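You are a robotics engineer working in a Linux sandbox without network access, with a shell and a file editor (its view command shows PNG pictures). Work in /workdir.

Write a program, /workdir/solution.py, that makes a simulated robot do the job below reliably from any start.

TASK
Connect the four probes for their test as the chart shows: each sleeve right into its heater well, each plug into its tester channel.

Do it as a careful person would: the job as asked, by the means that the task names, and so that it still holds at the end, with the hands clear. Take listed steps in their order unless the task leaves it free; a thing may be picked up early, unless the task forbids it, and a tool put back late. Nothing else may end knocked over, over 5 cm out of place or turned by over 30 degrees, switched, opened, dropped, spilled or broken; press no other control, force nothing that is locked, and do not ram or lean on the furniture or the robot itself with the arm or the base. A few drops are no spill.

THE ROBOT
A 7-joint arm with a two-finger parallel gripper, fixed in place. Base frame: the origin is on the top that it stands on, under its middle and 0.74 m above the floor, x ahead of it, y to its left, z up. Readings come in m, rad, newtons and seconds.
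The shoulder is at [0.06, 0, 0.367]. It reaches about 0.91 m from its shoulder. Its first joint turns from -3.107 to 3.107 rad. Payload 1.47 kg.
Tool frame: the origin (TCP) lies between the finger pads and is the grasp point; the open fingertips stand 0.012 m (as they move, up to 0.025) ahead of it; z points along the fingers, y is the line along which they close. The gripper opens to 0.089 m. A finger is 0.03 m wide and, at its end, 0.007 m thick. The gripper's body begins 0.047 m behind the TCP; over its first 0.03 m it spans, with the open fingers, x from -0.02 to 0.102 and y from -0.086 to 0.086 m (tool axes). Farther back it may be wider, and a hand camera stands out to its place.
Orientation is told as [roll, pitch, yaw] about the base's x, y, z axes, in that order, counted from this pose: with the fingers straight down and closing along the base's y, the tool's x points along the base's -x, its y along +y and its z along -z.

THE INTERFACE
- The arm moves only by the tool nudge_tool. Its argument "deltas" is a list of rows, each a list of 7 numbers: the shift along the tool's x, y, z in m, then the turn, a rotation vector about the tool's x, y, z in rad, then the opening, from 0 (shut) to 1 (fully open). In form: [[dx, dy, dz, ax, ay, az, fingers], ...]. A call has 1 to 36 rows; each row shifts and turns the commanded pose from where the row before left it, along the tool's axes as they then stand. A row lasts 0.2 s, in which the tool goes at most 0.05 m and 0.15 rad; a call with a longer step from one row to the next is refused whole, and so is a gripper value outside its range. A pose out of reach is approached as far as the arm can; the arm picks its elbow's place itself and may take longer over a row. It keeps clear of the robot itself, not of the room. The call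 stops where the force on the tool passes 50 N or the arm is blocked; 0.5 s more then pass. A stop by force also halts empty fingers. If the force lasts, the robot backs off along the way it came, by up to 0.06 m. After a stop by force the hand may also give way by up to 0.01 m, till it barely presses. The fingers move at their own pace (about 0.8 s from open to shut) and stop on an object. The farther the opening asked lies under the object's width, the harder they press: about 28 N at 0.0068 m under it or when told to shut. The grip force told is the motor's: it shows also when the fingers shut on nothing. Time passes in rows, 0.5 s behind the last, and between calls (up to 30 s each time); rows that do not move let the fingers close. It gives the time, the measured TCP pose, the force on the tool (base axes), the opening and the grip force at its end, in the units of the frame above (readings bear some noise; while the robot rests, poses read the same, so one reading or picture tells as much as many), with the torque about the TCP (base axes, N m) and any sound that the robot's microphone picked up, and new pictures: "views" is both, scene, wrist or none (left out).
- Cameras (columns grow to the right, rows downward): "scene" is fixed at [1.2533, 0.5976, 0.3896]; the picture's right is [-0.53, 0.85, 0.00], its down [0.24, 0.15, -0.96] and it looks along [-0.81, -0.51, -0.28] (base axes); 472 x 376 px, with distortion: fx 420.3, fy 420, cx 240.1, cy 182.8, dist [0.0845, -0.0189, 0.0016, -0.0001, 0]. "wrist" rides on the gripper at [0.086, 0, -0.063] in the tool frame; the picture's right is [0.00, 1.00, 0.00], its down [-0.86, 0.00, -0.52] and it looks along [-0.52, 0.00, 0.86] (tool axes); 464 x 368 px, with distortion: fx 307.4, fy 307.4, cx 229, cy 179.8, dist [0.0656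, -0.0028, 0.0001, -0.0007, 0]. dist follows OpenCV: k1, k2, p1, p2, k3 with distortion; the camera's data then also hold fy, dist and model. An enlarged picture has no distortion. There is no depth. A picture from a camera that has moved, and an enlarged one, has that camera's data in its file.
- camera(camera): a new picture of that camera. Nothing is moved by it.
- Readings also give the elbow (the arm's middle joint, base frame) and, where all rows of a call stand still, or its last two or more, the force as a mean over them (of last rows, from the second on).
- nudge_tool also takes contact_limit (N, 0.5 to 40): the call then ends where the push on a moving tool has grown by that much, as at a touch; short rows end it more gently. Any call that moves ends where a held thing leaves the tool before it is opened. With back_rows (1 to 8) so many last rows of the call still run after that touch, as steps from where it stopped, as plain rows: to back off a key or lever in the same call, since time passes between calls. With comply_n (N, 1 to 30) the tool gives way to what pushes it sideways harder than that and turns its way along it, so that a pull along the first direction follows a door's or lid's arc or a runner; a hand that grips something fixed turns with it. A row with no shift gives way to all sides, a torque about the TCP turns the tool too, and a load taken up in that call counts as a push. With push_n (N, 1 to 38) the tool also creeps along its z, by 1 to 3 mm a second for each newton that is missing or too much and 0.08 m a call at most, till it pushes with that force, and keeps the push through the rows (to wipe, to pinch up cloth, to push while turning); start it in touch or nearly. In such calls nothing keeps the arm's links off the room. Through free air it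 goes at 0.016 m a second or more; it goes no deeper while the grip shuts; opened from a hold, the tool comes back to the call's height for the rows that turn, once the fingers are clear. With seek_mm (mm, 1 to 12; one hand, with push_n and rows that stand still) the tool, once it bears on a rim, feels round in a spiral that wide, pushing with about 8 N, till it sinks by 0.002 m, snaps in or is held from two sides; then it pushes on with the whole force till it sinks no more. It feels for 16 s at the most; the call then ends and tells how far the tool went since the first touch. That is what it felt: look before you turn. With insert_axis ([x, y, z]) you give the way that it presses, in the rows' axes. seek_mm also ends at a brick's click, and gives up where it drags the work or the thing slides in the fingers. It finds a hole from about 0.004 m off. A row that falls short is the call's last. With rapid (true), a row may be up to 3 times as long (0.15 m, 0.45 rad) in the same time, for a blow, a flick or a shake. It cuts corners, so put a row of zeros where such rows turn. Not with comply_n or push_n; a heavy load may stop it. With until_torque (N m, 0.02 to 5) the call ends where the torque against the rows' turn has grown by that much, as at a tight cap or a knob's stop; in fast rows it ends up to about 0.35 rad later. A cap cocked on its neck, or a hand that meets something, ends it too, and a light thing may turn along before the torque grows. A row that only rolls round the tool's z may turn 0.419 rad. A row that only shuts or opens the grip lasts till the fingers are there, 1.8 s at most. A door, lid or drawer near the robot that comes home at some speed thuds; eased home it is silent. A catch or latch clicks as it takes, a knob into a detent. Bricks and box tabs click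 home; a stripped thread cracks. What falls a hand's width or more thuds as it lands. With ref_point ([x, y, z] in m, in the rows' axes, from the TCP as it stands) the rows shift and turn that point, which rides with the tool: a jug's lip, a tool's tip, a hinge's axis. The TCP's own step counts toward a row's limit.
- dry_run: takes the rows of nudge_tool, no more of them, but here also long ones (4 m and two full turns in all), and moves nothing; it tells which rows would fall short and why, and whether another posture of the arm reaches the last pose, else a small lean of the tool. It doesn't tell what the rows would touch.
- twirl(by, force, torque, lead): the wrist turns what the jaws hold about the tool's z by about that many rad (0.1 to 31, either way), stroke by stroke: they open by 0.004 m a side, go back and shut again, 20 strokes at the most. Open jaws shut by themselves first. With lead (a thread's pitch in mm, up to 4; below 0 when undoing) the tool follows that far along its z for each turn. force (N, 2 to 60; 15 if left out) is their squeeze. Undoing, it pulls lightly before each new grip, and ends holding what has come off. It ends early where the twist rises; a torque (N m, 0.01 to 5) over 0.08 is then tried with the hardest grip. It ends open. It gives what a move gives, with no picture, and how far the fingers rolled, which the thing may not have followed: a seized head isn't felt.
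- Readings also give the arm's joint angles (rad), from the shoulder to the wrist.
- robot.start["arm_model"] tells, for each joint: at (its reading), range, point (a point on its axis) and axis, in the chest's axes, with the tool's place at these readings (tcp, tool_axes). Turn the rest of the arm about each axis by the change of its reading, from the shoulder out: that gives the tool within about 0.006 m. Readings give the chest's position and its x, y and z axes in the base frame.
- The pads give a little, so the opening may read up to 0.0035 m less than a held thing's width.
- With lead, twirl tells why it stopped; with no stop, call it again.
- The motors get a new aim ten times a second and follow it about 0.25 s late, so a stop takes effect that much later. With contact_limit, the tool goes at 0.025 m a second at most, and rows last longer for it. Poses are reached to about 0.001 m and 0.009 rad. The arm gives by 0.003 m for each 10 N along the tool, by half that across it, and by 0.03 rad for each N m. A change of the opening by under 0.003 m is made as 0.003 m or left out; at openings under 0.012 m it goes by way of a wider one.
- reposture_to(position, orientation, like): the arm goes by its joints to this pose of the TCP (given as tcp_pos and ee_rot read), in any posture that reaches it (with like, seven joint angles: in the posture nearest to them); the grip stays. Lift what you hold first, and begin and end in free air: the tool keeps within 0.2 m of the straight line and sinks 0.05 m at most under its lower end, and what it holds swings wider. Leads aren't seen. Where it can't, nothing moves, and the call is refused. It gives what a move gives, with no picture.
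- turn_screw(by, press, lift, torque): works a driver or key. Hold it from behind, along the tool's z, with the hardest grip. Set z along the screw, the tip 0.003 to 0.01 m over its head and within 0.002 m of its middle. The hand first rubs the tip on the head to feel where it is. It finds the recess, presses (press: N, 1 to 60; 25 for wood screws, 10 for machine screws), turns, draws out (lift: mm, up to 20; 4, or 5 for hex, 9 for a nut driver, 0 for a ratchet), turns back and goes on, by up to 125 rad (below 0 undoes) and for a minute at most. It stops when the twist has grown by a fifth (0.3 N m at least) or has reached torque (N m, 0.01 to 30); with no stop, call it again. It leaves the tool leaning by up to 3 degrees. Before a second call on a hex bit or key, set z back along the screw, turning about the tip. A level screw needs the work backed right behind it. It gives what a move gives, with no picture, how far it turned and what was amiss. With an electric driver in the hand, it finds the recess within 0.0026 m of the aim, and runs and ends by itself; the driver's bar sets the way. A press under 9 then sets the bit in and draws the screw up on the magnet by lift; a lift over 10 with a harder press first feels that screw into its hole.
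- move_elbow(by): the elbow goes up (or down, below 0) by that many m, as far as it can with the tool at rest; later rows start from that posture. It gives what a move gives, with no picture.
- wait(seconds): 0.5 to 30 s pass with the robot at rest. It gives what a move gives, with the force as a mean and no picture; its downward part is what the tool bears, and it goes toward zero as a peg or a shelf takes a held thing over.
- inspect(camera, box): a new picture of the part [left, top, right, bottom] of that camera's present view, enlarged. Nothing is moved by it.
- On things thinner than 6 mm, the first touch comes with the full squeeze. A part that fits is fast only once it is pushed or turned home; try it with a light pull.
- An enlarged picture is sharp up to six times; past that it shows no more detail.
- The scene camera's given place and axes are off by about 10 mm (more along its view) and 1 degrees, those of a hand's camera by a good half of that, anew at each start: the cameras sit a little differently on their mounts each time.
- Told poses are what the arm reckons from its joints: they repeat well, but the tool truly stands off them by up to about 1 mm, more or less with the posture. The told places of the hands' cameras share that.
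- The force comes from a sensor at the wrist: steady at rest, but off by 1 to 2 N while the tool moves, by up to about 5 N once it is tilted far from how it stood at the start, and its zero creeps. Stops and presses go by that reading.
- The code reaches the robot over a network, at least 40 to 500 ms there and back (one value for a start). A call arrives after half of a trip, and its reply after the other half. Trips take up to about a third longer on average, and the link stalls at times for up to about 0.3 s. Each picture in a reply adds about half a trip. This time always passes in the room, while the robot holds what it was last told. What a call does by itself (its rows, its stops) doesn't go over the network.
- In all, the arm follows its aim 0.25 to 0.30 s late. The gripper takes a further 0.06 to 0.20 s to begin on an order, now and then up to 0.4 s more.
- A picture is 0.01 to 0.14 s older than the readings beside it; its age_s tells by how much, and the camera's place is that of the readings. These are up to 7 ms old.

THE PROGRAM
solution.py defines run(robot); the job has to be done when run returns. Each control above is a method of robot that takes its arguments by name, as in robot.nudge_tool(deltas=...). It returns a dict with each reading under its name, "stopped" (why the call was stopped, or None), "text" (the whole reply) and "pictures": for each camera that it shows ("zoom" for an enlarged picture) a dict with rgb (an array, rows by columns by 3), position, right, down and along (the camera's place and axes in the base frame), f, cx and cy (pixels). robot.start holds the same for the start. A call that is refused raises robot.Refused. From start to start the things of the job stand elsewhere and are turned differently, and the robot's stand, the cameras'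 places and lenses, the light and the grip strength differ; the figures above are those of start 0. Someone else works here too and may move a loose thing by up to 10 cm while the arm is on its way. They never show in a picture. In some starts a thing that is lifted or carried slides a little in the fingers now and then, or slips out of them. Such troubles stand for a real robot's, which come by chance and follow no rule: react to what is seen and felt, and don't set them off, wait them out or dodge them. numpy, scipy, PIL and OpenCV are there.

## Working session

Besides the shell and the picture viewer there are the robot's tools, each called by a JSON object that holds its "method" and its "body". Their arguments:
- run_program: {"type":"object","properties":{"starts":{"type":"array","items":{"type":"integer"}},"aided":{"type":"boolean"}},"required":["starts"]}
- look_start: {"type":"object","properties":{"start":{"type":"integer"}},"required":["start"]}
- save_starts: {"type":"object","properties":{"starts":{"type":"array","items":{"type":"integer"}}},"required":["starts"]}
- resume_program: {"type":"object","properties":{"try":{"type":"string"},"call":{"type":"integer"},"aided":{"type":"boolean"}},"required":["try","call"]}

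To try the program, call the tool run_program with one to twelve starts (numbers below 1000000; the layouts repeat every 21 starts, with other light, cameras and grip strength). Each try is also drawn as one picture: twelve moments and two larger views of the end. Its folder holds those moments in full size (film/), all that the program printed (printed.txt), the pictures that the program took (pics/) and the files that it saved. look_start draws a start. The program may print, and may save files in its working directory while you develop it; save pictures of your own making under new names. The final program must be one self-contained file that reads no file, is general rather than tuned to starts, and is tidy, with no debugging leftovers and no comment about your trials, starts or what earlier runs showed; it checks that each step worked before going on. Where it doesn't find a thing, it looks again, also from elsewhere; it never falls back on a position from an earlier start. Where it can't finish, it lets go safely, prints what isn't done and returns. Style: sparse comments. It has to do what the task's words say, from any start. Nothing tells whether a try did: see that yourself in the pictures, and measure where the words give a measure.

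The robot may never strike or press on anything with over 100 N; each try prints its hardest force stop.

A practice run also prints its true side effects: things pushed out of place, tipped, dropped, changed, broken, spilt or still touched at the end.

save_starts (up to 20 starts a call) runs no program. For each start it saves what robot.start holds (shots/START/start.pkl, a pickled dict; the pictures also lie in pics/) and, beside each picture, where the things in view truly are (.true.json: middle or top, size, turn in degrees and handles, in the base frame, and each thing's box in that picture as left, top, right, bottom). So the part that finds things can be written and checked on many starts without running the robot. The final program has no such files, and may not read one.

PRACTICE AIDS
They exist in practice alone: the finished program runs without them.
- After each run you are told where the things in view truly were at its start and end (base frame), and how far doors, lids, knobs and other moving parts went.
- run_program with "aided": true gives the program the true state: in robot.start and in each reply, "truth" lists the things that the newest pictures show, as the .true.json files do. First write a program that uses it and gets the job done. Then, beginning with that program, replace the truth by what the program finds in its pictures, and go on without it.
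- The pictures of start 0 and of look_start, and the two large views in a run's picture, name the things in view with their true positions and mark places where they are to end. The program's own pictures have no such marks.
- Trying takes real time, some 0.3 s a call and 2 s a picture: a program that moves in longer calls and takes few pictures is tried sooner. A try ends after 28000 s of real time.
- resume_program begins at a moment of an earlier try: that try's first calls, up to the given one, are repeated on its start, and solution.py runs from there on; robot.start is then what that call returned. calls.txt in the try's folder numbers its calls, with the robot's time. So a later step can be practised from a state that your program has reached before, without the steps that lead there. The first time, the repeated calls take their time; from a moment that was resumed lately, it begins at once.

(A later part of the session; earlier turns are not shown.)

View /workdir/runs/035_start70014/film.png

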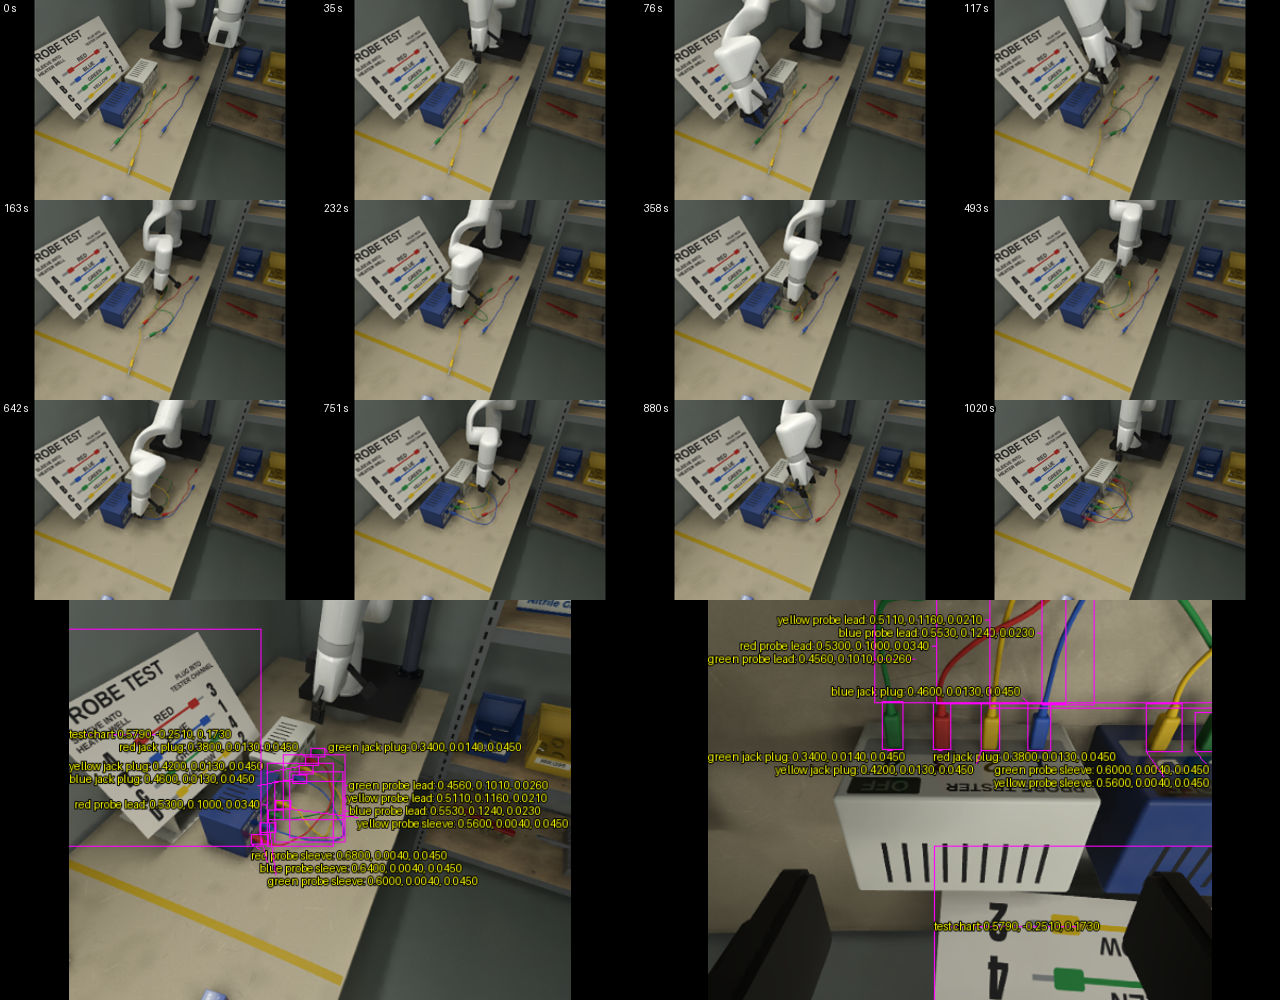

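```bash
cd /workdir; ls runs/035_start70014/pics | grep png | tr '\n' ' ' | cut -c1-400; cat runs/035_start70014/pics/$(ls runs/035_start70014/pics | grep json | sed -n 30p); awk '{if ($4!="nudge_tool") printf "%s:%s:%s ", $1,int($2),substr($4,1,3)}' runs/035_start70014/calls.txt
```

```text
000_scene.png 000_wrist.png 005_wrist.png 008_zoom.png 012_zoom.png 015_zoom.png 019_zoom.png 022_zoom.png 027_zoom.png 032_zoom.png 035_zoom.png 040_zoom.png 044_zoom.png 047_zoom.png 052_zoom.png 057_wrist.png 060_wrist.png 064_wrist.png 067_wrist.png 072_zoom.png 094_wrist.png 098_wrist.png 102_zoom.png 152_wrist.png 156_wrist.png 159_zoom.png 163_zoom.png 167_zoom.png 173_zoom.png 202_zoom.png
{"position": [0.6178, 0.1649, 0.2149], "right": [1.0, 0.0073, -0.0051], "down": [0.0089, -0.7744, 0.6326], "along": [0.0008, -0.6326, -0.7745], "f": 535.1, "cx": 208.2, "cy": 237.5, "age_s": 0.1}4:5:cam 7:8:ins 10:12:ins 13:15:ins 16:18:ins 19:21:ins 23:25:ins 27:30:ins 30:33:ins 32:36:rep 34:38:ins 37:41:ins 40:44:ins 44:48:ins 48:53:cam 51:56:cam 54:59:cam 57:63:cam 59:71:rep 61:72:ins 64:80:rep 77:113:cam 80:117:cam 83:125:ins 127:180:cam 130:184:cam 133:191:ins 136:196:ins 140:204:ins 145:216:ins 171:250:ins 174:254:cam 176:258:rep 178:259:cam 181:265:ins 183:271:rep 185:272:ins 189:280:ins 194:292:ins 212:316:rep 214:317:ins 217:321:cam 220:325:cam 223:330:ins 226:337:ins 230:345:ins 235:361:ins 261:395:ins 264:399:cam 266:403:rep 268:404:cam 271:409:ins 299:447:cam 302:451:cam 305:457:ins 307:462:rep 322:494:ins 325:497:cam 328:502:cam 331:506:ins 334:509:ins 346:539:rep 348:540:cam 351:544:cam 354:549:ins 356:553:rep 359:557:ins 363:565:ins 368:577:ins 386:600:ins 389:603:cam 392:609:cam 395:612:ins 398:617:ins 402:625:ins 407:637:ins 434:672:rep 436:674:ins 439:678:cam 442:682:cam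 445:686:ins 458:717:cam 461:721:cam 464:725:ins 466:730:rep 469:733:ins 473:741:ins 478:755:ins 498:780:ins 501:783:cam 504:788:cam 507:792:ins 509:798:rep 523:828:ins 526:832:cam 529:836:cam 532:839:ins 535:842:ins 548:874:cam 551:878:cam 554:881:ins 557:885:ins 561:893:ins 566:908:ins 593:945:rep 595:947:ins 598:951:cam 601:954:cam 604:958:ins 606:964:rep 608:965:ins 612:973:ins 617:987:ins 636:1010:ins 639:1013:ins 642:1017:ins 
```

```bash
cd /workdir && md5sum solution.py dev/final_v1.py && wc -l solution.py && ls runs | tail -3
```

```text
2ccaa31450c848194d73c39e86b92955  solution.py
2ccaa31450c848194d73c39e86b92955  dev/final_v1.py
1444 solution.py
035_start70023
035_start70024
035_start70025
```

```bash
cd /workdir && sed -n 1,420p solution.py
```

```text
"""Connects four probes between a heater block and a tester, as their chart shows."""
import itertools
from collections import Counter, namedtuple

import cv2
import numpy as np
from scipy import ndimage
from scipy.optimize import least_squares
from scipy.spatial import cKDTree
from scipy.spatial.transform import Rotation

deg = np.radians
UP = np.array([0.0, 0.0, 1.0])
FINGERS_DOWN = np.diag([-1.0, 1.0, -1.0])

FULL_GAP, FINGERTIP, FINGER_HALF, FINGER_THICK = 0.089, 0.0255, 0.015, 0.007
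HOLE_PITCH, HOLE_Z = 0.04, 0.045
BENCH_HALF, BENCH_DEPTH = 0.5, 0.305
# Solids by two corners: the chart and the shelf in the bench's terms; the robot's plate, column and post.
ROOM = ((-0.4, -0.4, 0), (0.4, -0.09, 0.37)), ((0.52, 0.28, 0), (1, 1, 1))
STAND = ((-0.1, -0.1, 0), (0.142, 0.215, 0.1)), ((0, -0.08, 0), (0.135, 0.08, 0.45)), ((-0.2, 0.1, 0), (0, 0.24, 1))

COLOURS, KINDS = ("red", "blue", "green", "yellow"), ("sleeve", "plug")
HANDLE_LENGTH, HANDLE_HALF, CHAMFER, RELIEF, LEAD_LENGTH = 0.030, 0.0065, 0.0022, 0.009, 0.39
METAL_LENGTH = {"sleeve": 0.032, "plug": 0.0137}
METAL_RADIUS = {"sleeve": 0.00375, "plug": 0.0016}
HANDLE_GAP, LEAD_GAP = (0.005, 0.0195), (0.0015, 0.0075)
EDGEWISE = 0.016  # A wider grip holds the square handle by two opposite edges.

CRUISE, CARRY, HOVER, STROKE, HEMMED = 0.16, 0.09, 0.06, 0.06, 0.075
LEAN, GRIP_BACK, GRIP_REACH = deg(6), 0.020, 0.0185
LYING, STOPS = (0.003, 0.003, 0, 0, 0, 0.12), 60

# behind: how far the gripped point is from the end's metal; covered: how much of the metal lies under another lead.
Grip = namedtuple("Grip", "pos rot opening point heading behind covered", defaults=(None, None, 0, 0))


class Setback(Exception):
    """A step that did not work."""


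def unit(v):
    return v / np.linalg.norm(v)


def wrap(angle):
    return (angle + np.pi) % (2 * np.pi) - np.pi


def level(heading):
    return np.array([np.cos(heading), np.sin(heading), 0.0])


def turn(vector):
    return cv2.Rodrigues(np.asarray(vector, float))[0]


def turn_of(matrix):
    return Rotation.from_matrix(matrix).as_rotvec()


def attitude(heading, lean=0.0, roll=0.0):
    """Tool axes: the camera looks toward heading, the hand leans back by lean and to the right by roll."""
    return turn([0, 0, heading]) @ turn([roll, 0, 0]) @ turn([0, -lean, 0]) @ FINGERS_DOWN


def heading_of(rot):
    return np.arctan2(-rot[0, 1], rot[1, 1])


def at_height(point, z):
    return np.array([point[0], point[1], z])


def raised(point, z):
    return at_height(point, max(point[2], z))


class Chain:
    """Kinematics of the arm."""

    def __init__(self, start):
        model, chest = start["arm_model"], np.array(start["chest position"])
        self.zero, self.range = np.array(model["at"]), np.array(model["range"])
        self.points, self.axes = np.array(model["point"]) + chest, np.array(model["axis"])
        self.tcp, self.frame = np.array(model["tcp"]) + chest, np.array(model["tool_axes"]).T

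    def forward(self, joints):
        rot, shift, points, axes = np.eye(3), np.zeros(3), [], []
        for point, axis, angle in zip(self.points, self.axes, joints - self.zero):
            points.append(rot @ point + shift)
            axes.append(rot @ axis)
            rot = rot @ turn(axis * angle)
            shift = points[-1] - rot @ point
        tcp, axes = rot @ self.tcp + shift, np.array(axes)
        return tcp, rot @ self.frame, np.vstack([np.cross(axes, tcp - np.array(points)).T, axes.T])

    def bearing(self, pos):
        return np.arctan2(pos[1] - self.points[0, 1], pos[0] - self.points[0, 0])

    def solve(self, pos, rot):
        """Joint angles with the elbow up, or None where the pose is not comfortably reached."""
        bearing = self.bearing(pos)
        joints = np.array([bearing, 0.5, 0.0, 2.0, 0.0, 0.8, wrap(bearing - np.pi - heading_of(rot))])
        free = [0, 1, 3, 4, 5, 6]
        for _ in range(25):
            tcp, frame, jac = self.forward(joints)
            error = np.r_[pos - tcp, cv2.Rodrigues(rot @ frame.T)[0].ravel()]
            if np.abs(error).max() < 5e-4:
                inside = (joints > self.range[:, 0] + 0.06) & (joints < self.range[:, 1] - 0.06)
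                return joints if inside.all() and 0.62 < joints[3] < 3.05 else None
            jac = jac[:, free]
            step = np.linalg.solve(jac.T @ jac + 1e-4 * np.eye(6), jac.T @ error)
            joints[free] += step * min(1.0, 0.5 / np.abs(step).max())
        return None


class Arm:
    """Absolute moves on top of the relative rows."""

    def __init__(self, robot):
        self.robot, self.chain, self.snaps = robot, Chain(robot.start), 0
        self.read(robot.start)
        self.aim, self.aim_rot, self.opening = self.pos, self.rot, self.gap

    def read(self, reply):
        self.pos = np.array(reply["tcp_pos"])
        self.rot = Rotation.from_euler("xyz", reply["ee_rot"]).as_matrix() @ FINGERS_DOWN
        self.gap, self.joints = reply["finger_gap"], np.array(reply["joint angles"])
        self.wrench = np.array([reply["contact_force"], reply["torque"]])
        self.stopped = reply["stopped"]
        self.snaps += "snap" in reply["text"]

    def rows(self, pos, rot, step):
        shift, spin = pos - self.aim, turn_of(self.aim_rot.T @ rot)
        count = int(max(1, np.ceil(np.linalg.norm(shift) / step), np.ceil(np.linalg.norm(spin) / 0.13)))
        fingers = min(1.0, self.opening / FULL_GAP)
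        frames = [self.aim_rot @ turn(spin * i / count) for i in range(count)]
        return [[float(v) for v in (*(frame.T @ shift / count), *(spin / count), fingers)] for frame in frames]

    def move(self, pos=None, rot=None, opening=None, step=0.04, rest=0, **options):
        """Goes straight to a pose; tells whether it got there."""
        pos = self.aim if pos is None else np.array(pos, float)
        rot = self.aim_rot if rot is None else rot
        self.opening = self.opening if opening is None else opening
        rows = self.rows(pos, rot, step)
        rows += [[0.0] * 6 + rows[-1][6:]] * rest
        options = {name: value for name, value in options.items() if value is not None}
        for i in range(0, len(rows), 36):
            self.read(self.robot.nudge_tool(deltas=rows[i:i + 36], **options))
            if self.stopped:
                break
        there = (not self.stopped and "push_n" not in options and np.linalg.norm(self.pos - pos) < 0.004
                 and np.linalg.norm(turn_of(self.rot @ rot.T)) < 0.03)
        if not there:
            pos, rot = self.pos, self.rot
        elif rest:
            pos, rot = (pos + self.pos) / 2, turn(turn_of(self.rot @ rot.T) / 2) @ rot
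        self.aim, self.aim_rot = pos, rot
        return there

    def give(self, shift, spin=np.zeros(3), lever=np.zeros(3)):
        """A small step in contact, turning about the point at lever from the TCP."""
        self.move(self.aim + shift + lever - turn(spin) @ lever, turn(spin) @ self.aim_rot, step=0.003, rest=1)

    def repose(self, pos, rot):
        """Goes through free air to a pose, in the posture with the elbow up."""
        joints = self.chain.solve(pos, rot)
        if joints is None:
            return False
        angles = Rotation.from_matrix(rot @ FINGERS_DOWN).as_euler("xyz")
        try:
            self.read(self.robot.reposture_to(position=[float(v) for v in pos], orientation=angles.tolist(),
                                              like=joints.tolist()))
        except self.robot.Refused:
            return False
        self.aim, self.aim_rot = self.pos, self.rot
        return np.linalg.norm(self.pos - pos) < 0.01

    def spin_to(self, pos, rot, joints):
        """The change of heading to that pose on the way that the last joint's range allows."""
        rough = self.chain.bearing(pos) - joints[6] - self.chain.bearing(self.aim) + self.joints[6]
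        return rough + wrap(heading_of(rot) - heading_of(self.aim_rot) - rough)

    def sweep(self, pos, rot, **options):
        """Like move, but turns the long way round where it has to."""
        joints = self.chain.solve(pos, rot)
        spin = 0.0 if joints is None else self.spin_to(pos, rot, joints)
        if abs(spin) > 2.5 and not self.move((self.aim + pos) / 2, turn([0, 0, spin / 2]) @ self.aim_rot, **options):
            return False
        return self.move(pos, rot, **options)

    def fly(self, pos, rot, opening=None):
        """Takes the empty hand over the things to a pose; tells whether it got there."""
        joints = self.chain.solve(pos, rot)
        if joints is None:
            return False
        if self.aim[2] < CRUISE - 0.01:
            self.move(at_height(self.aim, CRUISE))
        # Folded up, the arm swings its elbow about in long turns unless it goes by its joints.
        if max(joints[3], self.joints[3]) > 2.8 and np.abs(joints - self.joints)[[0, 6]].max() > 0.9:
            self.move(raised(self.aim, CRUISE + 0.07))
            self.repose(raised(pos, CRUISE + 0.07), rot)
        there = self.sweep(raised(pos, CRUISE), rot, opening=opening, step=0.048)
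        if not there or np.abs(self.joints - joints)[[0, 2, 6]].max() > 0.4:
            there = self.repose(raised(pos, CRUISE), rot) or there
        return there and self.move(pos, rot, rest=1)


class View:
    """A picture with its camera; mount holds the turn and shift by which the told camera is off."""

    def __init__(self, picture, mount):
        self.rgb, self.mount = np.ascontiguousarray(picture["rgb"]), mount
        self.height, self.width = self.rgb.shape[:2]
        self.told_pos = np.array(picture["position"], float)
        u, _, v = np.linalg.svd(np.array([picture["right"], picture["down"], picture["along"]], float))
        self.told_axes = u @ v
        self.focal = np.array([picture["f"], picture.get("fy", picture["f"])])
        self.middle = np.array([picture["cx"], picture["cy"]])
        self.dist = np.array(picture.get("dist", np.zeros(5)), float)

    @property
    def pose(self):
        return self.pos, self.axes.T

    @property
    def pos(self):
        return self.told_pos + self.mount[3:] @ self.told_axes

    @property
    def axes(self):
        return turn(self.mount[:3]) @ self.told_axes

    def bend(self, xy):
        k1, k2, p1, p2, k3 = self.dist
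        x, y = xy[..., 0], xy[..., 1]
        r2 = np.minimum(x * x + y * y, 2.0)
        gain = 1 + r2 * (k1 + r2 * (k2 + r2 * k3))
        return np.stack([x * gain + 2 * p1 * x * y + p2 * (r2 + 2 * x * x),
                         y * gain + p1 * (r2 + 2 * y * y) + 2 * p2 * x * y], -1)

    def project(self, points):
        local = (np.asarray(points) - self.pos) @ self.axes.T
        return self.bend(local[..., :2] / np.maximum(local[..., 2:], 1e-3)) * self.focal + self.middle

    def rays(self, pixels):
        bent = (np.asarray(pixels, float) - self.middle) / self.focal
        xy = bent
        for _ in range(6):
            xy = xy + bent - self.bend(xy)
        return np.concatenate([xy, np.ones_like(xy[..., :1])], -1) @ self.axes

    def on_plane(self, pixels, point, normal=UP):
        rays = self.rays(pixels)
        return self.pos + rays * (((point - self.pos) @ normal) / (rays @ normal))[..., None]

    def scale(self, point):
        return self.focal[0] / ((point - self.pos) @ self.axes[2])

    def inside(self, pixels, margin=0):
        return ((pixels >= margin) & (pixels <= [self.width - 1 - margin, self.height - 1 - margin])).all(-1)

    def sample(self, points, image=None):
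        return lookup(self.rgb if image is None else image, self.project(points))


def lookup(image, pixels):
    grid = np.asarray(pixels, np.float32)
    flat = grid if grid.ndim == 3 else grid.reshape(1, -1, 2)
    values = cv2.remap(image, flat[..., 0], flat[..., 1], cv2.INTER_LINEAR, borderMode=cv2.BORDER_CONSTANT)
    return values.reshape(grid.shape[:-1] + image.shape[2:])


class Eye:
    """The wrist camera."""

    def __init__(self, robot, arm):
        self.robot, self.arm, self.mount = robot, arm, np.zeros(6)
        self.plain = View(robot.start["pictures"]["wrist"], self.mount)
        self.offset = arm.rot.T @ (self.plain.told_pos - arm.pos)
        self.tilt = self.plain.told_axes @ arm.rot

    def foresee(self, pos, rot):
        """The camera as it would stand with the tool at that pose."""
        self.plain.told_pos, self.plain.told_axes = pos + rot @ self.offset, self.tilt @ rot.T
        return self.plain

    def tool_for(self, rot, target, distance, row=0.0):
        """Tool position that shows target at that distance, row radians below the picture's middle."""
        axes = self.tilt @ rot.T
        return target - distance * (np.cos(row) * axes[2] + np.sin(row) * axes[1]) - rot @ self.offset

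    def look(self, points=None, margin=10):
        """A picture, enlarged around the points if there are any."""
        if points is None:
            return View(self.robot.camera(camera="wrist")["pictures"]["wrist"], self.mount)
        plain = self.foresee(self.arm.pos, self.arm.rot)
        pixels, size = plain.project(points).reshape(-1, 2), np.array([plain.width, plain.height])
        low, high = pixels.min(0) - margin, pixels.max(0) + margin
        span = size * np.clip(((high - low) / size).max(), 1 / 6, 1)
        if span[0] > 0.85 * size[0]:
            return self.look()
        corner = np.clip((low + high - span) / 2, 0, size - span)
        box = [int(round(v)) for v in (*corner, *(corner + span))]
        return View(self.robot.inspect(camera="wrist", box=box)["pictures"]["zoom"], self.mount)



class Box:
    """The heater or the tester: the middle of its row of holes and the heading into them."""

    def __init__(self, middle, heading):
        self.middle, self.heading = np.array(middle, float), heading

    @property
    def inward(self):
        return level(self.heading)

    @property
    def right(self):
        return level(self.heading - np.pi / 2)

    @property
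    def holes(self):
        return self.middle + np.outer(np.arange(4) - 1.5, self.right) * HOLE_PITCH

    def at(self, right, out, z):
        return at_height(self.middle + right * self.right - out * self.inward, z)

    def local(self, points):
        """Points as (to the right of the middle, out from the face, height)."""
        return (points - at_height(self.middle, 0)) @ np.array([self.right, -self.inward, UP]).T

    def corners(self, low, high):
        return np.array([self.at(*corner) for corner in itertools.product(*zip(low, high))])


def dark_spots(view, diameter):
    """Middles of round dark spots up to about that many pixels across."""
    grey = cv2.GaussianBlur(view.rgb.astype(np.float32).mean(2), (0, 0), max(0.7, diameter / 22))
    size = int(diameter * 1.5) // 2 * 2 + 5
    ground = cv2.morphologyEx(grey, cv2.MORPH_CLOSE, cv2.getStructuringElement(cv2.MORPH_ELLIPSE, (size, size)))
    depth = 1 - grey / np.maximum(ground, 12)
    count, labels, stats, _ = cv2.connectedComponentsWithStats((depth > 0.25).astype(np.uint8))
    spots = []
    for i in range(1, count):
        x, y, w, h, area = stats[i]
        if area < max(3, 0.012 * diameter ** 2) or max(w, h) > size or area < 0.5 * w * h or max(w, h) > 3 * min(w, h):
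            continue
        if x < 2 or y < 2 or x + w > view.width - 2 or y + h > view.height - 2:
            continue
        window = np.s_[y - 1:y + h + 1, x - 1:x + w + 1]
        peak = depth[window][labels[window] == i].max()
        weight = np.clip(depth[window] / peak - 0.3, 0, 0.4)
        row, col = ndimage.center_of_mass(weight)
        spots.append((x - 1 + col, y - 1 + row))
    return np.array(spots).reshape(-1, 2)


def find_boxes(view):
    """Rows of four holes in a picture: {kind of probe end: (box, pixels of its holes)}."""
    middle = view.on_plane([view.width / 2, view.height / 2], HOLE_Z * UP)
    pixels = dark_spots(view, 0.011 * abs(view.scale(middle)))
    pixels = pixels[view.rays(pixels)[:, 2] < -0.15]
    found, best = {}, {}
    if len(pixels) < 4:
        return found
    points = view.on_plane(pixels, HOLE_Z * UP)
    tree = cKDTree(points)
    for i, j in tree.query_pairs(3 * HOLE_PITCH * 1.09):
        if np.linalg.norm(points[j] - points[i]) < 3 * HOLE_PITCH * 0.91:
            continue
        if np.cross(points[j] - points[i], points[i] - view.pos)[2] < 0:
            i, j = j, i
        miss, row = tree.query(np.linspace(points[i], points[j], 4))
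        if miss.max() > 0.0015:
            continue
        along = points[j] - points[i]
        box = Box(points[row].mean(0), np.arctan2(along[1], along[0]) + np.pi / 2)
        between = box.middle + np.outer([-1, 0, 1], box.right) * HOLE_PITCH
        strip = view.sample(np.vstack([between + dz * UP for dz in (-0.006, 0, 0.006)])).astype(float)
        body = np.median(view.sample(between - 0.024 * UP), 0) + 4.0
        grey, holes = strip.mean(1), lookup(view.rgb, pixels[row]).mean(1)
        tint = (body[2] / body[0]) / ((np.median(strip[:, 2]) + 4) / (np.median(strip[:, 0]) + 4))
        flaw = np.ptp(grey) / grey.mean()
        if flaw > 0.5 or holes.max() > 0.8 * np.median(grey) or (tint < 1.6 and body.mean() < 1.1 * grey.mean()):
            continue
        kind = "sleeve" if tint > 1.6 else "plug"
        if flaw + miss.max() * 300 < best.get(kind, np.inf):
            found[kind], best[kind] = (box, pixels[row]), flaw + miss.max() * 300
    return found


def calibrate(boxes, sightings, mount):
    """Fits both boxes and the camera's mount to sightings (view, kind, pixels); gives the rms miss in m."""
    kinds = list(boxes)

    def misses(values):
        mount[:] = values[:6]
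        for i, kind in enumerate(kinds):
            x, y, boxes[kind].heading = values[7 + 3 * i:10 + 3 * i]
            boxes[kind].middle = np.array([x, y, values[6]])
        return np.concatenate([((view.project(boxes[kind].holes) - pixels) / view.scale(boxes[kind].middle)).ravel()
                               for view, kind, pixels in sightings])

    def residuals(values):
        return np.r_[misses(values) / 0.0005, values[:3] / 0.015, values[3:6] / 0.008, (values[6] - HOLE_Z) / 0.0003]

    first = np.r_[mount, HOLE_Z, np.ravel([[*boxes[k].middle[:2], boxes[k].heading] for k in kinds])]
    fit = least_squares(residuals, first, loss="soft_l1", x_scale=0.01)
    return np.sqrt(np.mean(misses(fit.x) ** 2))


def tints(rgb, blur=0.7):
    """How strongly each pixel shows each probe colour, in the order of COLOURS; over 1 counts."""
    r, g, b = np.moveaxis(cv2.GaussianBlur(rgb.astype(np.float32), (0, 0), blur), -1, 0)

    def lead(high, low, usual, washed_out):
        return (high - low) / (high + low + 14) / np.interp(high, (225, 252), (usual, washed_out))
```

{"method": "run_program", "body": {"starts": [70026,70027,70028,70029,70030,70031,70032,70033,70034,70035]}}

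```text
start 70026: the program ran to its end; ended at 286 s after 219 calls; force stops 0; side effects: none; picture: runs/036_start70026/film.png
truly, at the start (base frame, m): red probe lead middle [0.386, 0.198, 0.003]; red probe sleeve middle [0.612, 0.188, 0.007], turned 9.0 degrees; red jack plug middle [0.17, 0.205, 0.007], turned 145.0 degrees; blue probe lead middle [0.485, 0.429, 0.003]; blue probe sleeve middle [0.711, 0.432, 0.007], turned 1.0 degrees; blue jack plug middle [0.268, 0.427, 0.007], turned -174.0 degrees; green probe lead middle [0.603, 0.22, 0.003]; green probe sleeve middle [0.827, 0.255, 0.007], turned 22.0 degrees; green jack plug middle [0.389, 0.184, 0.007], turned -168.0 degrees; yellow probe lead middle [0.484, 0.353, 0.003]; yellow probe sleeve middle [0.709, 0.379, 0.007], turned 0.0 degrees; yellow jack plug middle [0.269, 0.327, 0.007], turned -168.0 degrees
truly, at the end (base frame, m): red probe lead middle [0.386, 0.198, 0.003]; red probe sleeve middle [0.612, 0.188, 0.007], turned 9.0 degrees; red jack plug middle [0.17, 0.205, 0.007], turned 145.0 degrees; blue probe lead middle [0.485, 0.429, 0.003]; blue probe sleeve middle [0.711, 0.432, 0.007], turned 1.0 degrees; blue jack plug middle [0.268, 0.427, 0.007], turned -174.0 degrees; green probe lead middle [0.603, 0.22, 0.003]; green probe sleeve middle [0.827, 0.255, 0.007], turned 22.0 degrees; green jack plug middle [0.389, 0.184, 0.007], turned -168.0 degrees; yellow probe lead middle [0.484, 0.353, 0.003]; yellow probe sleeve middle [0.709, 0.379, 0.007], turned 0.0 degrees; yellow jack plug middle [0.269, 0.327, 0.007], turned -168.0 degrees; test chart middle [0.463, -0.123, 0.173], turned -179.0 degrees
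Not done (the holes of the heater and the tester were not found). Not connected: red sleeve, red plug, blue sleeve, blue plug, green sleeve, green plug, yellow sleeve, yellow plug.

start 70027: the program ran to its end; ended at 1023 s after 584 calls; force stops 0; side effects: none; picture: runs/036_start70027/film.png
truly, at the start (base frame, m): red probe lead middle [0.619, 0.1, 0.003]; red probe sleeve middle [0.837, 0.16, 0.007], turned 24.0 degrees; red jack plug middle [0.41, 0.052, 0.007], turned 166.0 degrees; blue probe lead middle [0.598, 0.144, 0.004]; blue probe sleeve middle [0.819, 0.101, 0.006], turned -13.0 degrees; blue jack plug middle [0.383, 0.171, 0.007], turned 162.0 degrees; green probe lead middle [0.511, 0.126, 0.006]; green probe sleeve middle [0.715, 0.219, 0.009], turned 15.0 degrees; green jack plug middle [0.304, 0.061, 0.007], turned 170.0 degrees; yellow probe lead middle [0.469, 0.211, 0.003]; yellow probe sleeve middle [0.693, 0.181, 0.007], turned 143.0 degrees; yellow jack plug middle [0.254, 0.238, 0.007], turned 179.0 degrees; test chart middle [0.533, -0.272, 0.173], turned 179.0 degrees
truly, at the end (base frame, m): red probe lead middle [0.528, 0.096, 0.024]; red probe sleeve middle [0.68, 0.004, 0.045], turned 150.0 degrees; red jack plug middle [0.38, 0.013, 0.045], turned 47.0 degrees; blue probe lead middle [0.555, 0.116, 0.022]; blue probe sleeve middle [0.64, 0.004, 0.045], turned 155.0 degrees; blue jack plug middle [0.46, 0.013, 0.045], turned 7.0 degrees; green probe lead middle [0.487, 0.102, 0.027]; green probe sleeve middle [0.6, 0.004, 0.045], turned 174.0 degrees; green jack plug middle [0.34, 0.013, 0.045], turned 103.0 degrees; yellow probe lead middle [0.489, 0.125, 0.021]; yellow probe sleeve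 middle [0.56, 0.004, 0.045], turned 160.0 degrees; yellow jack plug middle [0.42, 0.013, 0.045], turned 114.0 degrees; test chart middle [0.533, -0.272, 0.173], turned 179.0 degrees
All four probes are connected as the chart shows.

start 70028: the program ran to its end; ended at 843 s after 497 calls; force stops 0; side effects: none; picture: runs/036_start70028/film.png
truly, at the start (base frame, m): red probe lead middle [0.471, 0.094, 0.003]; red probe sleeve middle [0.697, 0.11, 0.007], turned 14.0 degrees; red jack plug middle [0.256, 0.068, 0.007], turned 160.0 degrees; blue probe lead middle [0.438, 0.19, 0.003]; blue probe sleeve middle [0.66, 0.235, 0.007], turned 12.0 degrees; blue jack plug middle [0.225, 0.147, 0.007], turned -165.0 degrees; green probe lead middle [0.633, 0.053, 0.003]; green probe sleeve middle [0.858, 0.068, 0.007], turned 7.0 degrees; green jack plug middle [0.416, 0.039, 0.007], turned -179.0 degrees; yellow probe lead middle [0.582, 0.131, 0.003]; yellow probe sleeve middle [0.807, 0.105, 0.007], turned -13.0 degrees; yellow jack plug middle [0.366, 0.155, 0.007], turned 179.0 degrees; test chart middle [0.6, -0.305, 0.173], turned -175.0 degrees
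truly, at the end (base frame, m): red probe lead middle [0.58, 0.049, 0.031]; red probe sleeve middle [0.73, -0.046, 0.045], turned 96.0 degrees; red jack plug middle [0.43, -0.037, 0.045], turned 103.0 degrees; blue probe lead middle [0.603, 0.074, 0.024]; blue probe sleeve middle [0.69, -0.046, 0.045], turned 95.0 degrees; blue jack plug middle [0.51, -0.037, 0.045], turned 45.0 degrees; green probe lead middle [0.521, 0.058, 0.021]; green probe sleeve middle [0.65, -0.046, 0.045], turned 95.0 degrees; green jack plug middle [0.39, -0.037, 0.045], turned 65.0 degrees; yellow probe lead middle [0.537, 0.073, 0.02]; yellow probe sleeve middle [0.61, -0.046, 0.045], turned 122.0 degrees; yellow jack plug middle [0.47, -0.037, 0.045], turned 61.0 degrees; test chart middle [0.6, -0.305, 0.173], turned -175.0 degrees
All four probes are connected as the chart shows.

start 70029: the program ran to its end; ended at 1094 s after 589 calls; force stops 0; side effects: none; picture: runs/036_start70029/film.png
truly, at the start (base frame, m): red probe lead middle [0.608, 0.207, 0.003]; red probe sleeve middle [0.831, 0.165, 0.007], turned 2.0 degrees; red jack plug middle [0.395, 0.247, 0.007], turned 113.0 degrees; blue probe lead middle [0.597, 0.338, 0.003]; blue probe sleeve middle [0.823, 0.338, 0.007], turned 0.0 degrees; blue jack plug middle [0.38, 0.339, 0.007], turned -175.0 degrees; green probe lead middle [0.45, 0.212, 0.003]; green probe sleeve middle [0.676, 0.204, 0.006], turned -1.0 degrees; green jack plug middle [0.234, 0.224, 0.007], turned 140.0 degrees; yellow probe lead middle [0.473, 0.32, 0.003]; yellow probe sleeve middle [0.698, 0.33, 0.007], turned -4.0 degrees; yellow jack plug middle [0.256, 0.308, 0.007], turned -171.0 degrees; box of nitrile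 gloves middle [-0.15, 0.63, 0.357], turned 90.0 degrees
truly, at the end (base frame, m): red probe lead middle [0.578, 0.195, 0.025]; red probe sleeve middle [0.73, 0.104, 0.045], turned 46.0 degrees; red jack plug middle [0.43, 0.113, 0.045], turned 55.0 degrees; blue probe lead middle [0.604, 0.223, 0.022]; blue probe sleeve middle [0.69, 0.104, 0.045], turned 128.0 degrees; blue jack plug middle [0.51, 0.113, 0.045], turned 122.0 degrees; green probe lead middle [0.51, 0.204, 0.024]; green probe sleeve middle [0.65, 0.104, 0.045], turned 130.0 degrees; green jack plug middle [0.39, 0.113, 0.045], turned 113.0 degrees; yellow probe lead middle [0.539, 0.224, 0.02]; yellow probe sleeve middle [0.61, 0.104, 0.045], turned 62.0 degrees; yellow jack plug middle [0.47, 0.113, 0.045], turned 47.0 degrees; test chart middle [0.439, -0.148, 0.173], turned 179.0 degrees
All four probes are connected as the chart shows.

start 70030: the program ran to its end; ended at 831 s after 506 calls; force stops 0; side effects: none; picture: runs/036_start70030/film.png
truly, at the start (base frame, m): red probe lead middle [0.361, 0.154, 0.003]; red probe sleeve middle [0.576, 0.123, 0.007], turned 4.0 degrees; red jack plug middle [0.153, 0.182, 0.007], turned 147.0 degrees; blue probe lead middle [0.397, 0.248, 0.003]; blue probe sleeve middle [0.623, 0.228, 0.007], turned -5.0 degrees; blue jack plug middle [0.181, 0.268, 0.007], turned -180.0 degrees; green probe lead middle [0.516, 0.187, 0.005]; green probe sleeve middle [0.735, 0.145, 0.007], turned -31.0 degrees; green jack plug middle [0.31, 0.178, 0.009], turned -105.0 degrees; yellow probe lead middle [0.42, 0.161, 0.004]; yellow probe sleeve middle [0.645, 0.175, 0.007], turned -123.0 degrees; yellow jack plug middle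 [0.205, 0.138, 0.007], turned -119.0 degrees; test chart middle [0.367, -0.191, 0.173], turned 173.0 degrees
truly, at the end (base frame, m): red probe lead middle [0.478, 0.145, 0.025]; red probe sleeve middle [0.63, 0.054, 0.045], turned 146.0 degrees; red jack plug middle [0.33, 0.063, 0.045], turned 167.0 degrees; blue probe lead middle [0.504, 0.173, 0.022]; blue probe sleeve middle [0.59, 0.054, 0.045], turned 12.0 degrees; blue jack plug middle [0.41, 0.063, 0.045], turned 171.0 degrees; green probe lead middle [0.421, 0.16, 0.025]; green probe sleeve middle [0.55, 0.054, 0.045], turned 141.0 degrees; green jack plug middle [0.29, 0.063, 0.045], turned 61.0 degrees; yellow probe lead middle [0.431, 0.159, 0.023]; yellow probe sleeve middle [0.51, 0.054, 0.045], turned 21.0 degrees; yellow jack plug middle [0.37, 0.063, 0.045], turned -6.0 degrees; test chart middle [0.367, -0.191, 0.173], turned 173.0 degrees
truly, parts that move: flat sample box right back ear turns from 90 (shut) to 0 (open) degrees: 0 at the start, 0 to 0 on the way, 0 at the end; flat sample box right side turns from 90 (shut) to 0 (open) degrees: 0 at the start, 0 to 0 on the way, 0 at the end; flat sample box right lid wing turns from 90 (shut) to 0 (open) degrees: 0 at the start, 0 to 0 on the way, 0 at the end; flat sample box right front ear turns from 90 (shut) to 0 (open) degrees: -0 at the start, -0 to -0 on the way, -0 at the end
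All four probes are connected as the chart shows.

start 70031: the program ran to its end; ended at 843 s after 477 calls; force stops 0; side effects: none; picture: runs/036_start70031/film.png
truly, at the start (base frame, m): red probe lead middle [0.494, 0.076, 0.003]; red probe sleeve middle [0.714, 0.126, 0.007], turned 25.0 degrees; red jack plug middle [0.282, 0.029, 0.007], turned 167.0 degrees; blue probe lead middle [0.524, 0.204, 0.003]; blue probe sleeve middle [0.748, 0.177, 0.007], turned 6.0 degrees; blue jack plug middle [0.308, 0.229, 0.007], turned 179.0 degrees; green probe lead middle [0.67, 0.018, 0.003]; green probe sleeve middle [0.893, -0.014, 0.007], turned -5.0 degrees; green jack plug middle [0.455, 0.049, 0.007], turned 169.0 degrees; yellow probe lead middle [0.638, 0.168, 0.003]; yellow probe sleeve middle [0.864, 0.159, 0.007], turned -9.0 degrees; yellow jack plug middle [0.421, 0.175, 0.007], turned -176.0 degrees
truly, at the end (base frame, m): red probe lead middle [0.631, 0.048, 0.029]; red probe sleeve middle [0.78, -0.046, 0.045], turned 178.0 degrees; red jack plug middle [0.48, -0.037, 0.045], turned 153.0 degrees; blue probe lead middle [0.654, 0.074, 0.024]; blue probe sleeve middle [0.74, -0.046, 0.045], turned 136.0 degrees; blue jack plug middle [0.56, -0.037, 0.045], turned 66.0 degrees; green probe lead middle [0.571, 0.058, 0.021]; green probe sleeve middle [0.7, -0.046, 0.045], turned 22.0 degrees; green jack plug middle [0.44, -0.037, 0.045], turned 73.0 degrees; yellow probe lead middle [0.589, 0.075, 0.022]; yellow probe sleeve middle [0.66, -0.046, 0.045], turned 171.0 degrees; yellow jack plug middle [0.52, -0.037, 0.045], turned 115.0 degrees; test chart middle [0.583, -0.299, 0.173], turned 173.0 degrees
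All four probes are connected as the chart shows.

start 70032: the program ran to its end; ended at 602 s after 441 calls; force stops 0; side effects: none; picture: runs/036_start70032/film.png
truly, at the start (base frame, m): red probe lead middle [0.56, 0.196, 0.004]; red probe sleeve middle [0.777, 0.134, 0.007], turned 23.0 degrees; red jack plug middle [0.352, 0.257, 0.007], turned 163.0 degrees; blue probe lead middle [0.508, 0.377, 0.003]; blue probe sleeve middle [0.734, 0.383, 0.007], turned 2.0 degrees; blue jack plug middle [0.291, 0.372, 0.007], turned -173.0 degrees; green probe lead middle [0.395, 0.214, 0.003]; green probe sleeve middle [0.619, 0.222, 0.007], turned 4.0 degrees; green jack plug middle [0.179, 0.204, 0.007], turned -172.0 degrees; yellow probe lead middle [0.551, 0.267, 0.003]; yellow probe sleeve middle [0.774, 0.232, 0.007], turned -16.0 degrees; yellow jack plug middle [0.336, 0.3, 0.007], turned 177.0 degrees
truly, at the end (base frame, m): red probe lead middle [0.48, 0.197, 0.026]; red probe sleeve middle [0.63, 0.104, 0.045], turned 93.0 degrees; red jack plug middle [0.33, 0.113, 0.045], turned 102.0 degrees; blue probe lead middle [0.503, 0.224, 0.023]; blue probe sleeve middle [0.59, 0.104, 0.045], turned 42.0 degrees; blue jack plug middle [0.41, 0.113, 0.045], turned 62.0 degrees; green probe lead middle [0.422, 0.208, 0.021]; green probe sleeve middle [0.55, 0.104, 0.045], turned -109.0 degrees; green jack plug middle [0.29, 0.113, 0.045], turned 97.0 degrees; yellow probe lead middle [0.439, 0.225, 0.021]; yellow probe sleeve middle [0.51, 0.104, 0.045], turned 159.0 degrees; yellow jack plug middle [0.37, 0.113, 0.045], turned 85.0 degrees; test chart middle [0.369, -0.151, 0.173], turned -176.0 degrees
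truly, parts that move: flat sample box right back ear turns from 90 (shut) to 0 (open) degrees: 0 at the start, 0 to 0 on the way, 0 at the end; flat sample box right side turns from 90 (shut) to 0 (open) degrees: 0 at the start, 0 to 0 on the way, 0 at the end; flat sample box right lid wing turns from 90 (shut) to 0 (open) degrees: 0 at the start, 0 to 0 on the way, 0 at the end; flat sample box right front ear turns from 90 (shut) to 0 (open) degrees: -0 at the start, -0 to -0 on the way, -0 at the end
All four probes are connected as the chart shows.

start 70033: the program ran to its end; ended at 954 s after 626 calls; force stops 0; side effects: none; picture: runs/036_start70033/film.png
truly, at the start (base frame, m): red probe lead middle [0.651, 0.093, 0.003]; red probe sleeve middle [0.874, 0.056, 0.007], turned 1.0 degrees; red jack plug middle [0.436, 0.119, 0.007], turned 144.0 degrees; blue probe lead middle [0.453, 0.232, 0.003]; blue probe sleeve middle [0.674, 0.279, 0.007], turned 12.0 degrees; blue jack plug middle [0.241, 0.188, 0.007], turned -163.0 degrees; green probe lead middle [0.467, 0.151, 0.003]; green probe sleeve middle [0.692, 0.175, 0.007], turned 8.0 degrees; green jack plug middle [0.253, 0.119, 0.007], turned -172.0 degrees; yellow probe lead middle [0.55, 0.083, 0.003]; yellow probe sleeve middle [0.772, 0.041, 0.007], turned -18.0 degrees; yellow jack plug middle [0.336, 0.119, 0.007], turned 171.0 degrees
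truly, at the end (base frame, m): red probe lead middle [0.581, 0.094, 0.028]; red probe sleeve middle [0.73, 0.004, 0.045], turned 58.0 degrees; red jack plug middle [0.43, 0.013, 0.045], turned 54.0 degrees; blue probe lead middle [0.603, 0.123, 0.023]; blue probe sleeve middle [0.69, 0.004, 0.045], turned 21.0 degrees; blue jack plug middle [0.51, 0.013, 0.045], turned -149.0 degrees; green probe lead middle [0.522, 0.11, 0.026]; green probe sleeve middle [0.65, 0.004, 0.045], turned 23.0 degrees; green jack plug middle [0.39, 0.013, 0.045], turned 94.0 degrees; yellow probe lead middle [0.535, 0.122, 0.019]; yellow probe sleeve middle [0.61, 0.004, 0.045], turned 126.0 degrees; yellow jack plug middle [0.47, 0.013, 0.045], turned 114.0 degrees; test chart middle [0.572, -0.254, 0.173], turned -178.0 degrees
truly, parts that move: flat sample box right back ear turns from 90 (shut) to 0 (open) degrees: 0 at the start, 0 to 0 on the way, 0 at the end; flat sample box right side turns from 90 (shut) to 0 (open) degrees: 0 at the start, 0 to 0 on the way, 0 at the end
All four probes are connected as the chart shows.

start 70034: the program ran to its end; ended at 1011 s after 621 calls; force stops 0; side effects: none; picture: runs/036_start70034/film.png
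truly, at the start (base frame, m): red probe lead middle [0.416, 0.191, 0.004]; red probe sleeve middle [0.638, 0.161, 0.007], turned -28.0 degrees; red jack plug middle [0.204, 0.228, 0.007], turned -168.0 degrees; blue probe lead middle [0.501, 0.359, 0.003]; blue probe sleeve middle [0.726, 0.345, 0.007], turned -3.0 degrees; blue jack plug middle [0.284, 0.373, 0.007], turned -178.0 degrees; green probe lead middle [0.427, 0.192, 0.003]; green probe sleeve middle [0.65, 0.204, 0.007], turned 7.0 degrees; green jack plug middle [0.213, 0.161, 0.007], turned -170.0 degrees; yellow probe lead middle [0.535, 0.292, 0.003]; yellow probe sleeve middle [0.757, 0.248, 0.007], turned -18.0 degrees; yellow jack plug middle [0.322, 0.332, 0.007], turned 175.0 degrees
truly, at the end (base frame, m): red probe lead middle [0.533, 0.195, 0.021]; red probe sleeve middle [0.68, 0.104, 0.045], turned 121.0 degrees; red jack plug middle [0.38, 0.113, 0.045], turned 121.0 degrees; blue probe lead middle [0.555, 0.224, 0.023]; blue probe sleeve middle [0.64, 0.104, 0.045], turned 168.0 degrees; blue jack plug middle [0.46, 0.113, 0.045], turned 140.0 degrees; green probe lead middle [0.477, 0.192, 0.031]; green probe sleeve middle [0.6, 0.104, 0.045], turned 0.0 degrees; green jack plug middle [0.34, 0.113, 0.045], turned -150.0 degrees; yellow probe lead middle [0.483, 0.226, 0.021]; yellow probe sleeve middle [0.56, 0.104, 0.045], turned 155.0 degrees; yellow jack plug middle [0.42, 0.113, 0.045], turned 151.0 degrees; test chart middle [0.434, -0.136, 0.173], turned 179.0 degrees
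All four probes are connected as the chart shows.

start 70035: the program ran to its end; ended at 877 s after 610 calls; force stops 0; side effects: none; picture: runs/036_start70035/film.png
truly, at the start (base frame, m): red probe lead middle [0.436, 0.138, 0.003]; red probe sleeve middle [0.655, 0.08, 0.007], turned 163.0 degrees; red jack plug middle [0.227, 0.193, 0.007], turned 141.0 degrees; blue probe lead middle [0.434, 0.207, 0.003]; blue probe sleeve middle [0.659, 0.183, 0.007], turned -6.0 degrees; blue jack plug middle [0.218, 0.23, 0.007], turned 179.0 degrees; green probe lead middle [0.576, 0.043, 0.003]; green probe sleeve middle [0.8, 0.012, 0.007], turned -2.0 degrees; green jack plug middle [0.361, 0.073, 0.007], turned 163.0 degrees; yellow probe lead middle [0.643, 0.079, 0.003]; yellow probe sleeve middle [0.862, 0.127, 0.007], turned 10.0 degrees; yellow jack plug middle [0.43, 0.039, 0.007], turned -171.0 degrees
truly, at the end (base frame, m): red probe lead middle [0.529, 0.095, 0.021]; red probe sleeve middle [0.68, 0.004, 0.045], turned 26.0 degrees; red jack plug middle [0.38, 0.013, 0.045], turned 88.0 degrees; blue probe lead middle [0.553, 0.124, 0.023]; blue probe sleeve middle [0.64, 0.004, 0.045], turned 59.0 degrees; blue jack plug middle [0.46, 0.013, 0.045], turned 83.0 degrees; green probe lead middle [0.481, 0.099, 0.02]; green probe sleeve middle [0.6, 0.004, 0.045], turned 102.0 degrees; green jack plug middle [0.34, 0.013, 0.045], turned 160.0 degrees; yellow probe lead middle [0.51, 0.119, 0.022]; yellow probe sleeve middle [0.56, 0.004, 0.045], turned 145.0 degrees; yellow jack plug middle [0.42, 0.013, 0.045], turned 180.0 degrees; test chart middle [0.579, -0.251, 0.173], turned 174.0 degrees
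All four probes are connected as the chart shows.
```

```bash
cd /workdir && ls runs/036_start70026 runs/036_start70026/pics | head -100; head -60 runs/036_start70026/calls.txt | cut -c1-200
```

```text
runs/036_start70026:
calls.txt
film
film.png
pics
printed.txt
solution.py

runs/036_start70026/pics:
000_scene.json
000_scene.png
000_wrist.json
000_wrist.png
005_wrist.json
005_wrist.png
008_zoom.json
008_zoom.png
012_zoom.json
012_zoom.png
016_zoom.json
016_zoom.png
019_zoom.json
019_zoom.png
023_zoom.json
023_zoom.png
028_zoom.json
028_zoom.png
033_zoom.json
033_zoom.png
036_zoom.json
036_zoom.png
040_wrist.json
040_wrist.png
043_wrist.json
043_wrist.png
047_zoom.json
047_zoom.png
051_zoom.json
051_zoom.png
055_zoom.json
055_zoom.png
059_zoom.json
059_zoom.png
062_zoom.json
062_zoom.png
067_zoom.json
067_zoom.png
072_zoom.json
072_zoom.png
076_zoom.json
076_zoom.png
079_wrist.json
079_wrist.png
083_zoom.json
083_zoom.png
087_zoom.json
087_zoom.png
090_zoom.json
090_zoom.png
094_zoom.json
094_zoom.png
097_zoom.json
097_zoom.png
102_zoom.json
102_zoom.png
107_zoom.json
107_zoom.png
110_zoom.json
110_zoom.png
114_wrist.json
114_wrist.png
118_wrist.json
118_wrist.png
121_wrist.json
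121_wrist.png
125_wrist.json
125_wrist.png
128_wrist.json
128_wrist.png
132_zoom.json
132_zoom.png
135_zoom.json
135_zoom.png
139_zoom.json
139_zoom.png
142_zoom.json
142_zoom.png
146_zoom.json
146_zoom.png
150_zoom.json
150_zoom.png
155_zoom.json
155_zoom.png
158_zoom.json
158_zoom.png
161_wrist.json
161_wrist.png
165_wrist.json
165_wrist.png
168_wrist.json
1 1.3 s nudge_tool
2 5.0 s nudge_tool
3 6.2 s nudge_tool
4 6.6 s camera
5 8.2 s nudge_tool
6 9.6 s nudge_tool
7 9.9 s inspect
8 12.3 s nudge_tool
9 13.6 s nudge_tool
10 13.9 s inspect
11 16.1 s nudge_tool
12 17.5 s nudge_tool
13 17.8 s inspect
14 20.1 s nudge_tool
15 21.3 s nudge_tool
16 21.7 s inspect
17 23.7 s nudge_tool
18 25.0 s nudge_tool
19 25.3 s inspect
20 26.6 s nudge_tool
21 28.3 s nudge_tool
22 29.8 s nudge_tool
23 30.2 s inspect
24 31.6 s nudge_tool
25 34.6 s nudge_tool
26 36.7 s nudge_tool
27 37.0 s inspect
28 39.3 s nudge_tool
29 40.7 s nudge_tool
30 41.1 s inspect
31 42.9 s nudge_tool
32 44.2 s nudge_tool
33 44.6 s camera
34 46.5 s nudge_tool
35 47.7 s nudge_tool
36 48.0 s camera
37 49.8 s nudge_tool
38 51.1 s nudge_tool
39 51.5 s inspect
40 53.9 s nudge_tool
41 55.2 s nudge_tool
42 55.5 s inspect
43 58.5 s nudge_tool
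44 60.6 s nudge_tool
45 60.9 s inspect
46 64.0 s nudge_tool
47 66.0 s nudge_tool
48 66.3 s inspect
49 68.3 s nudge_tool
50 69.6 s nudge_tool
51 69.9 s inspect
52 71.1 s nudge_tool
53 72.9 s nudge_tool
54 74.2 s nudge_tool
55 74.5 s inspect
56 75.9 s nudge_tool
57 78.1 s nudge_tool
58 79.4 s nudge_tool
59 79.8 s inspect
60 82.0 s nudge_tool
```

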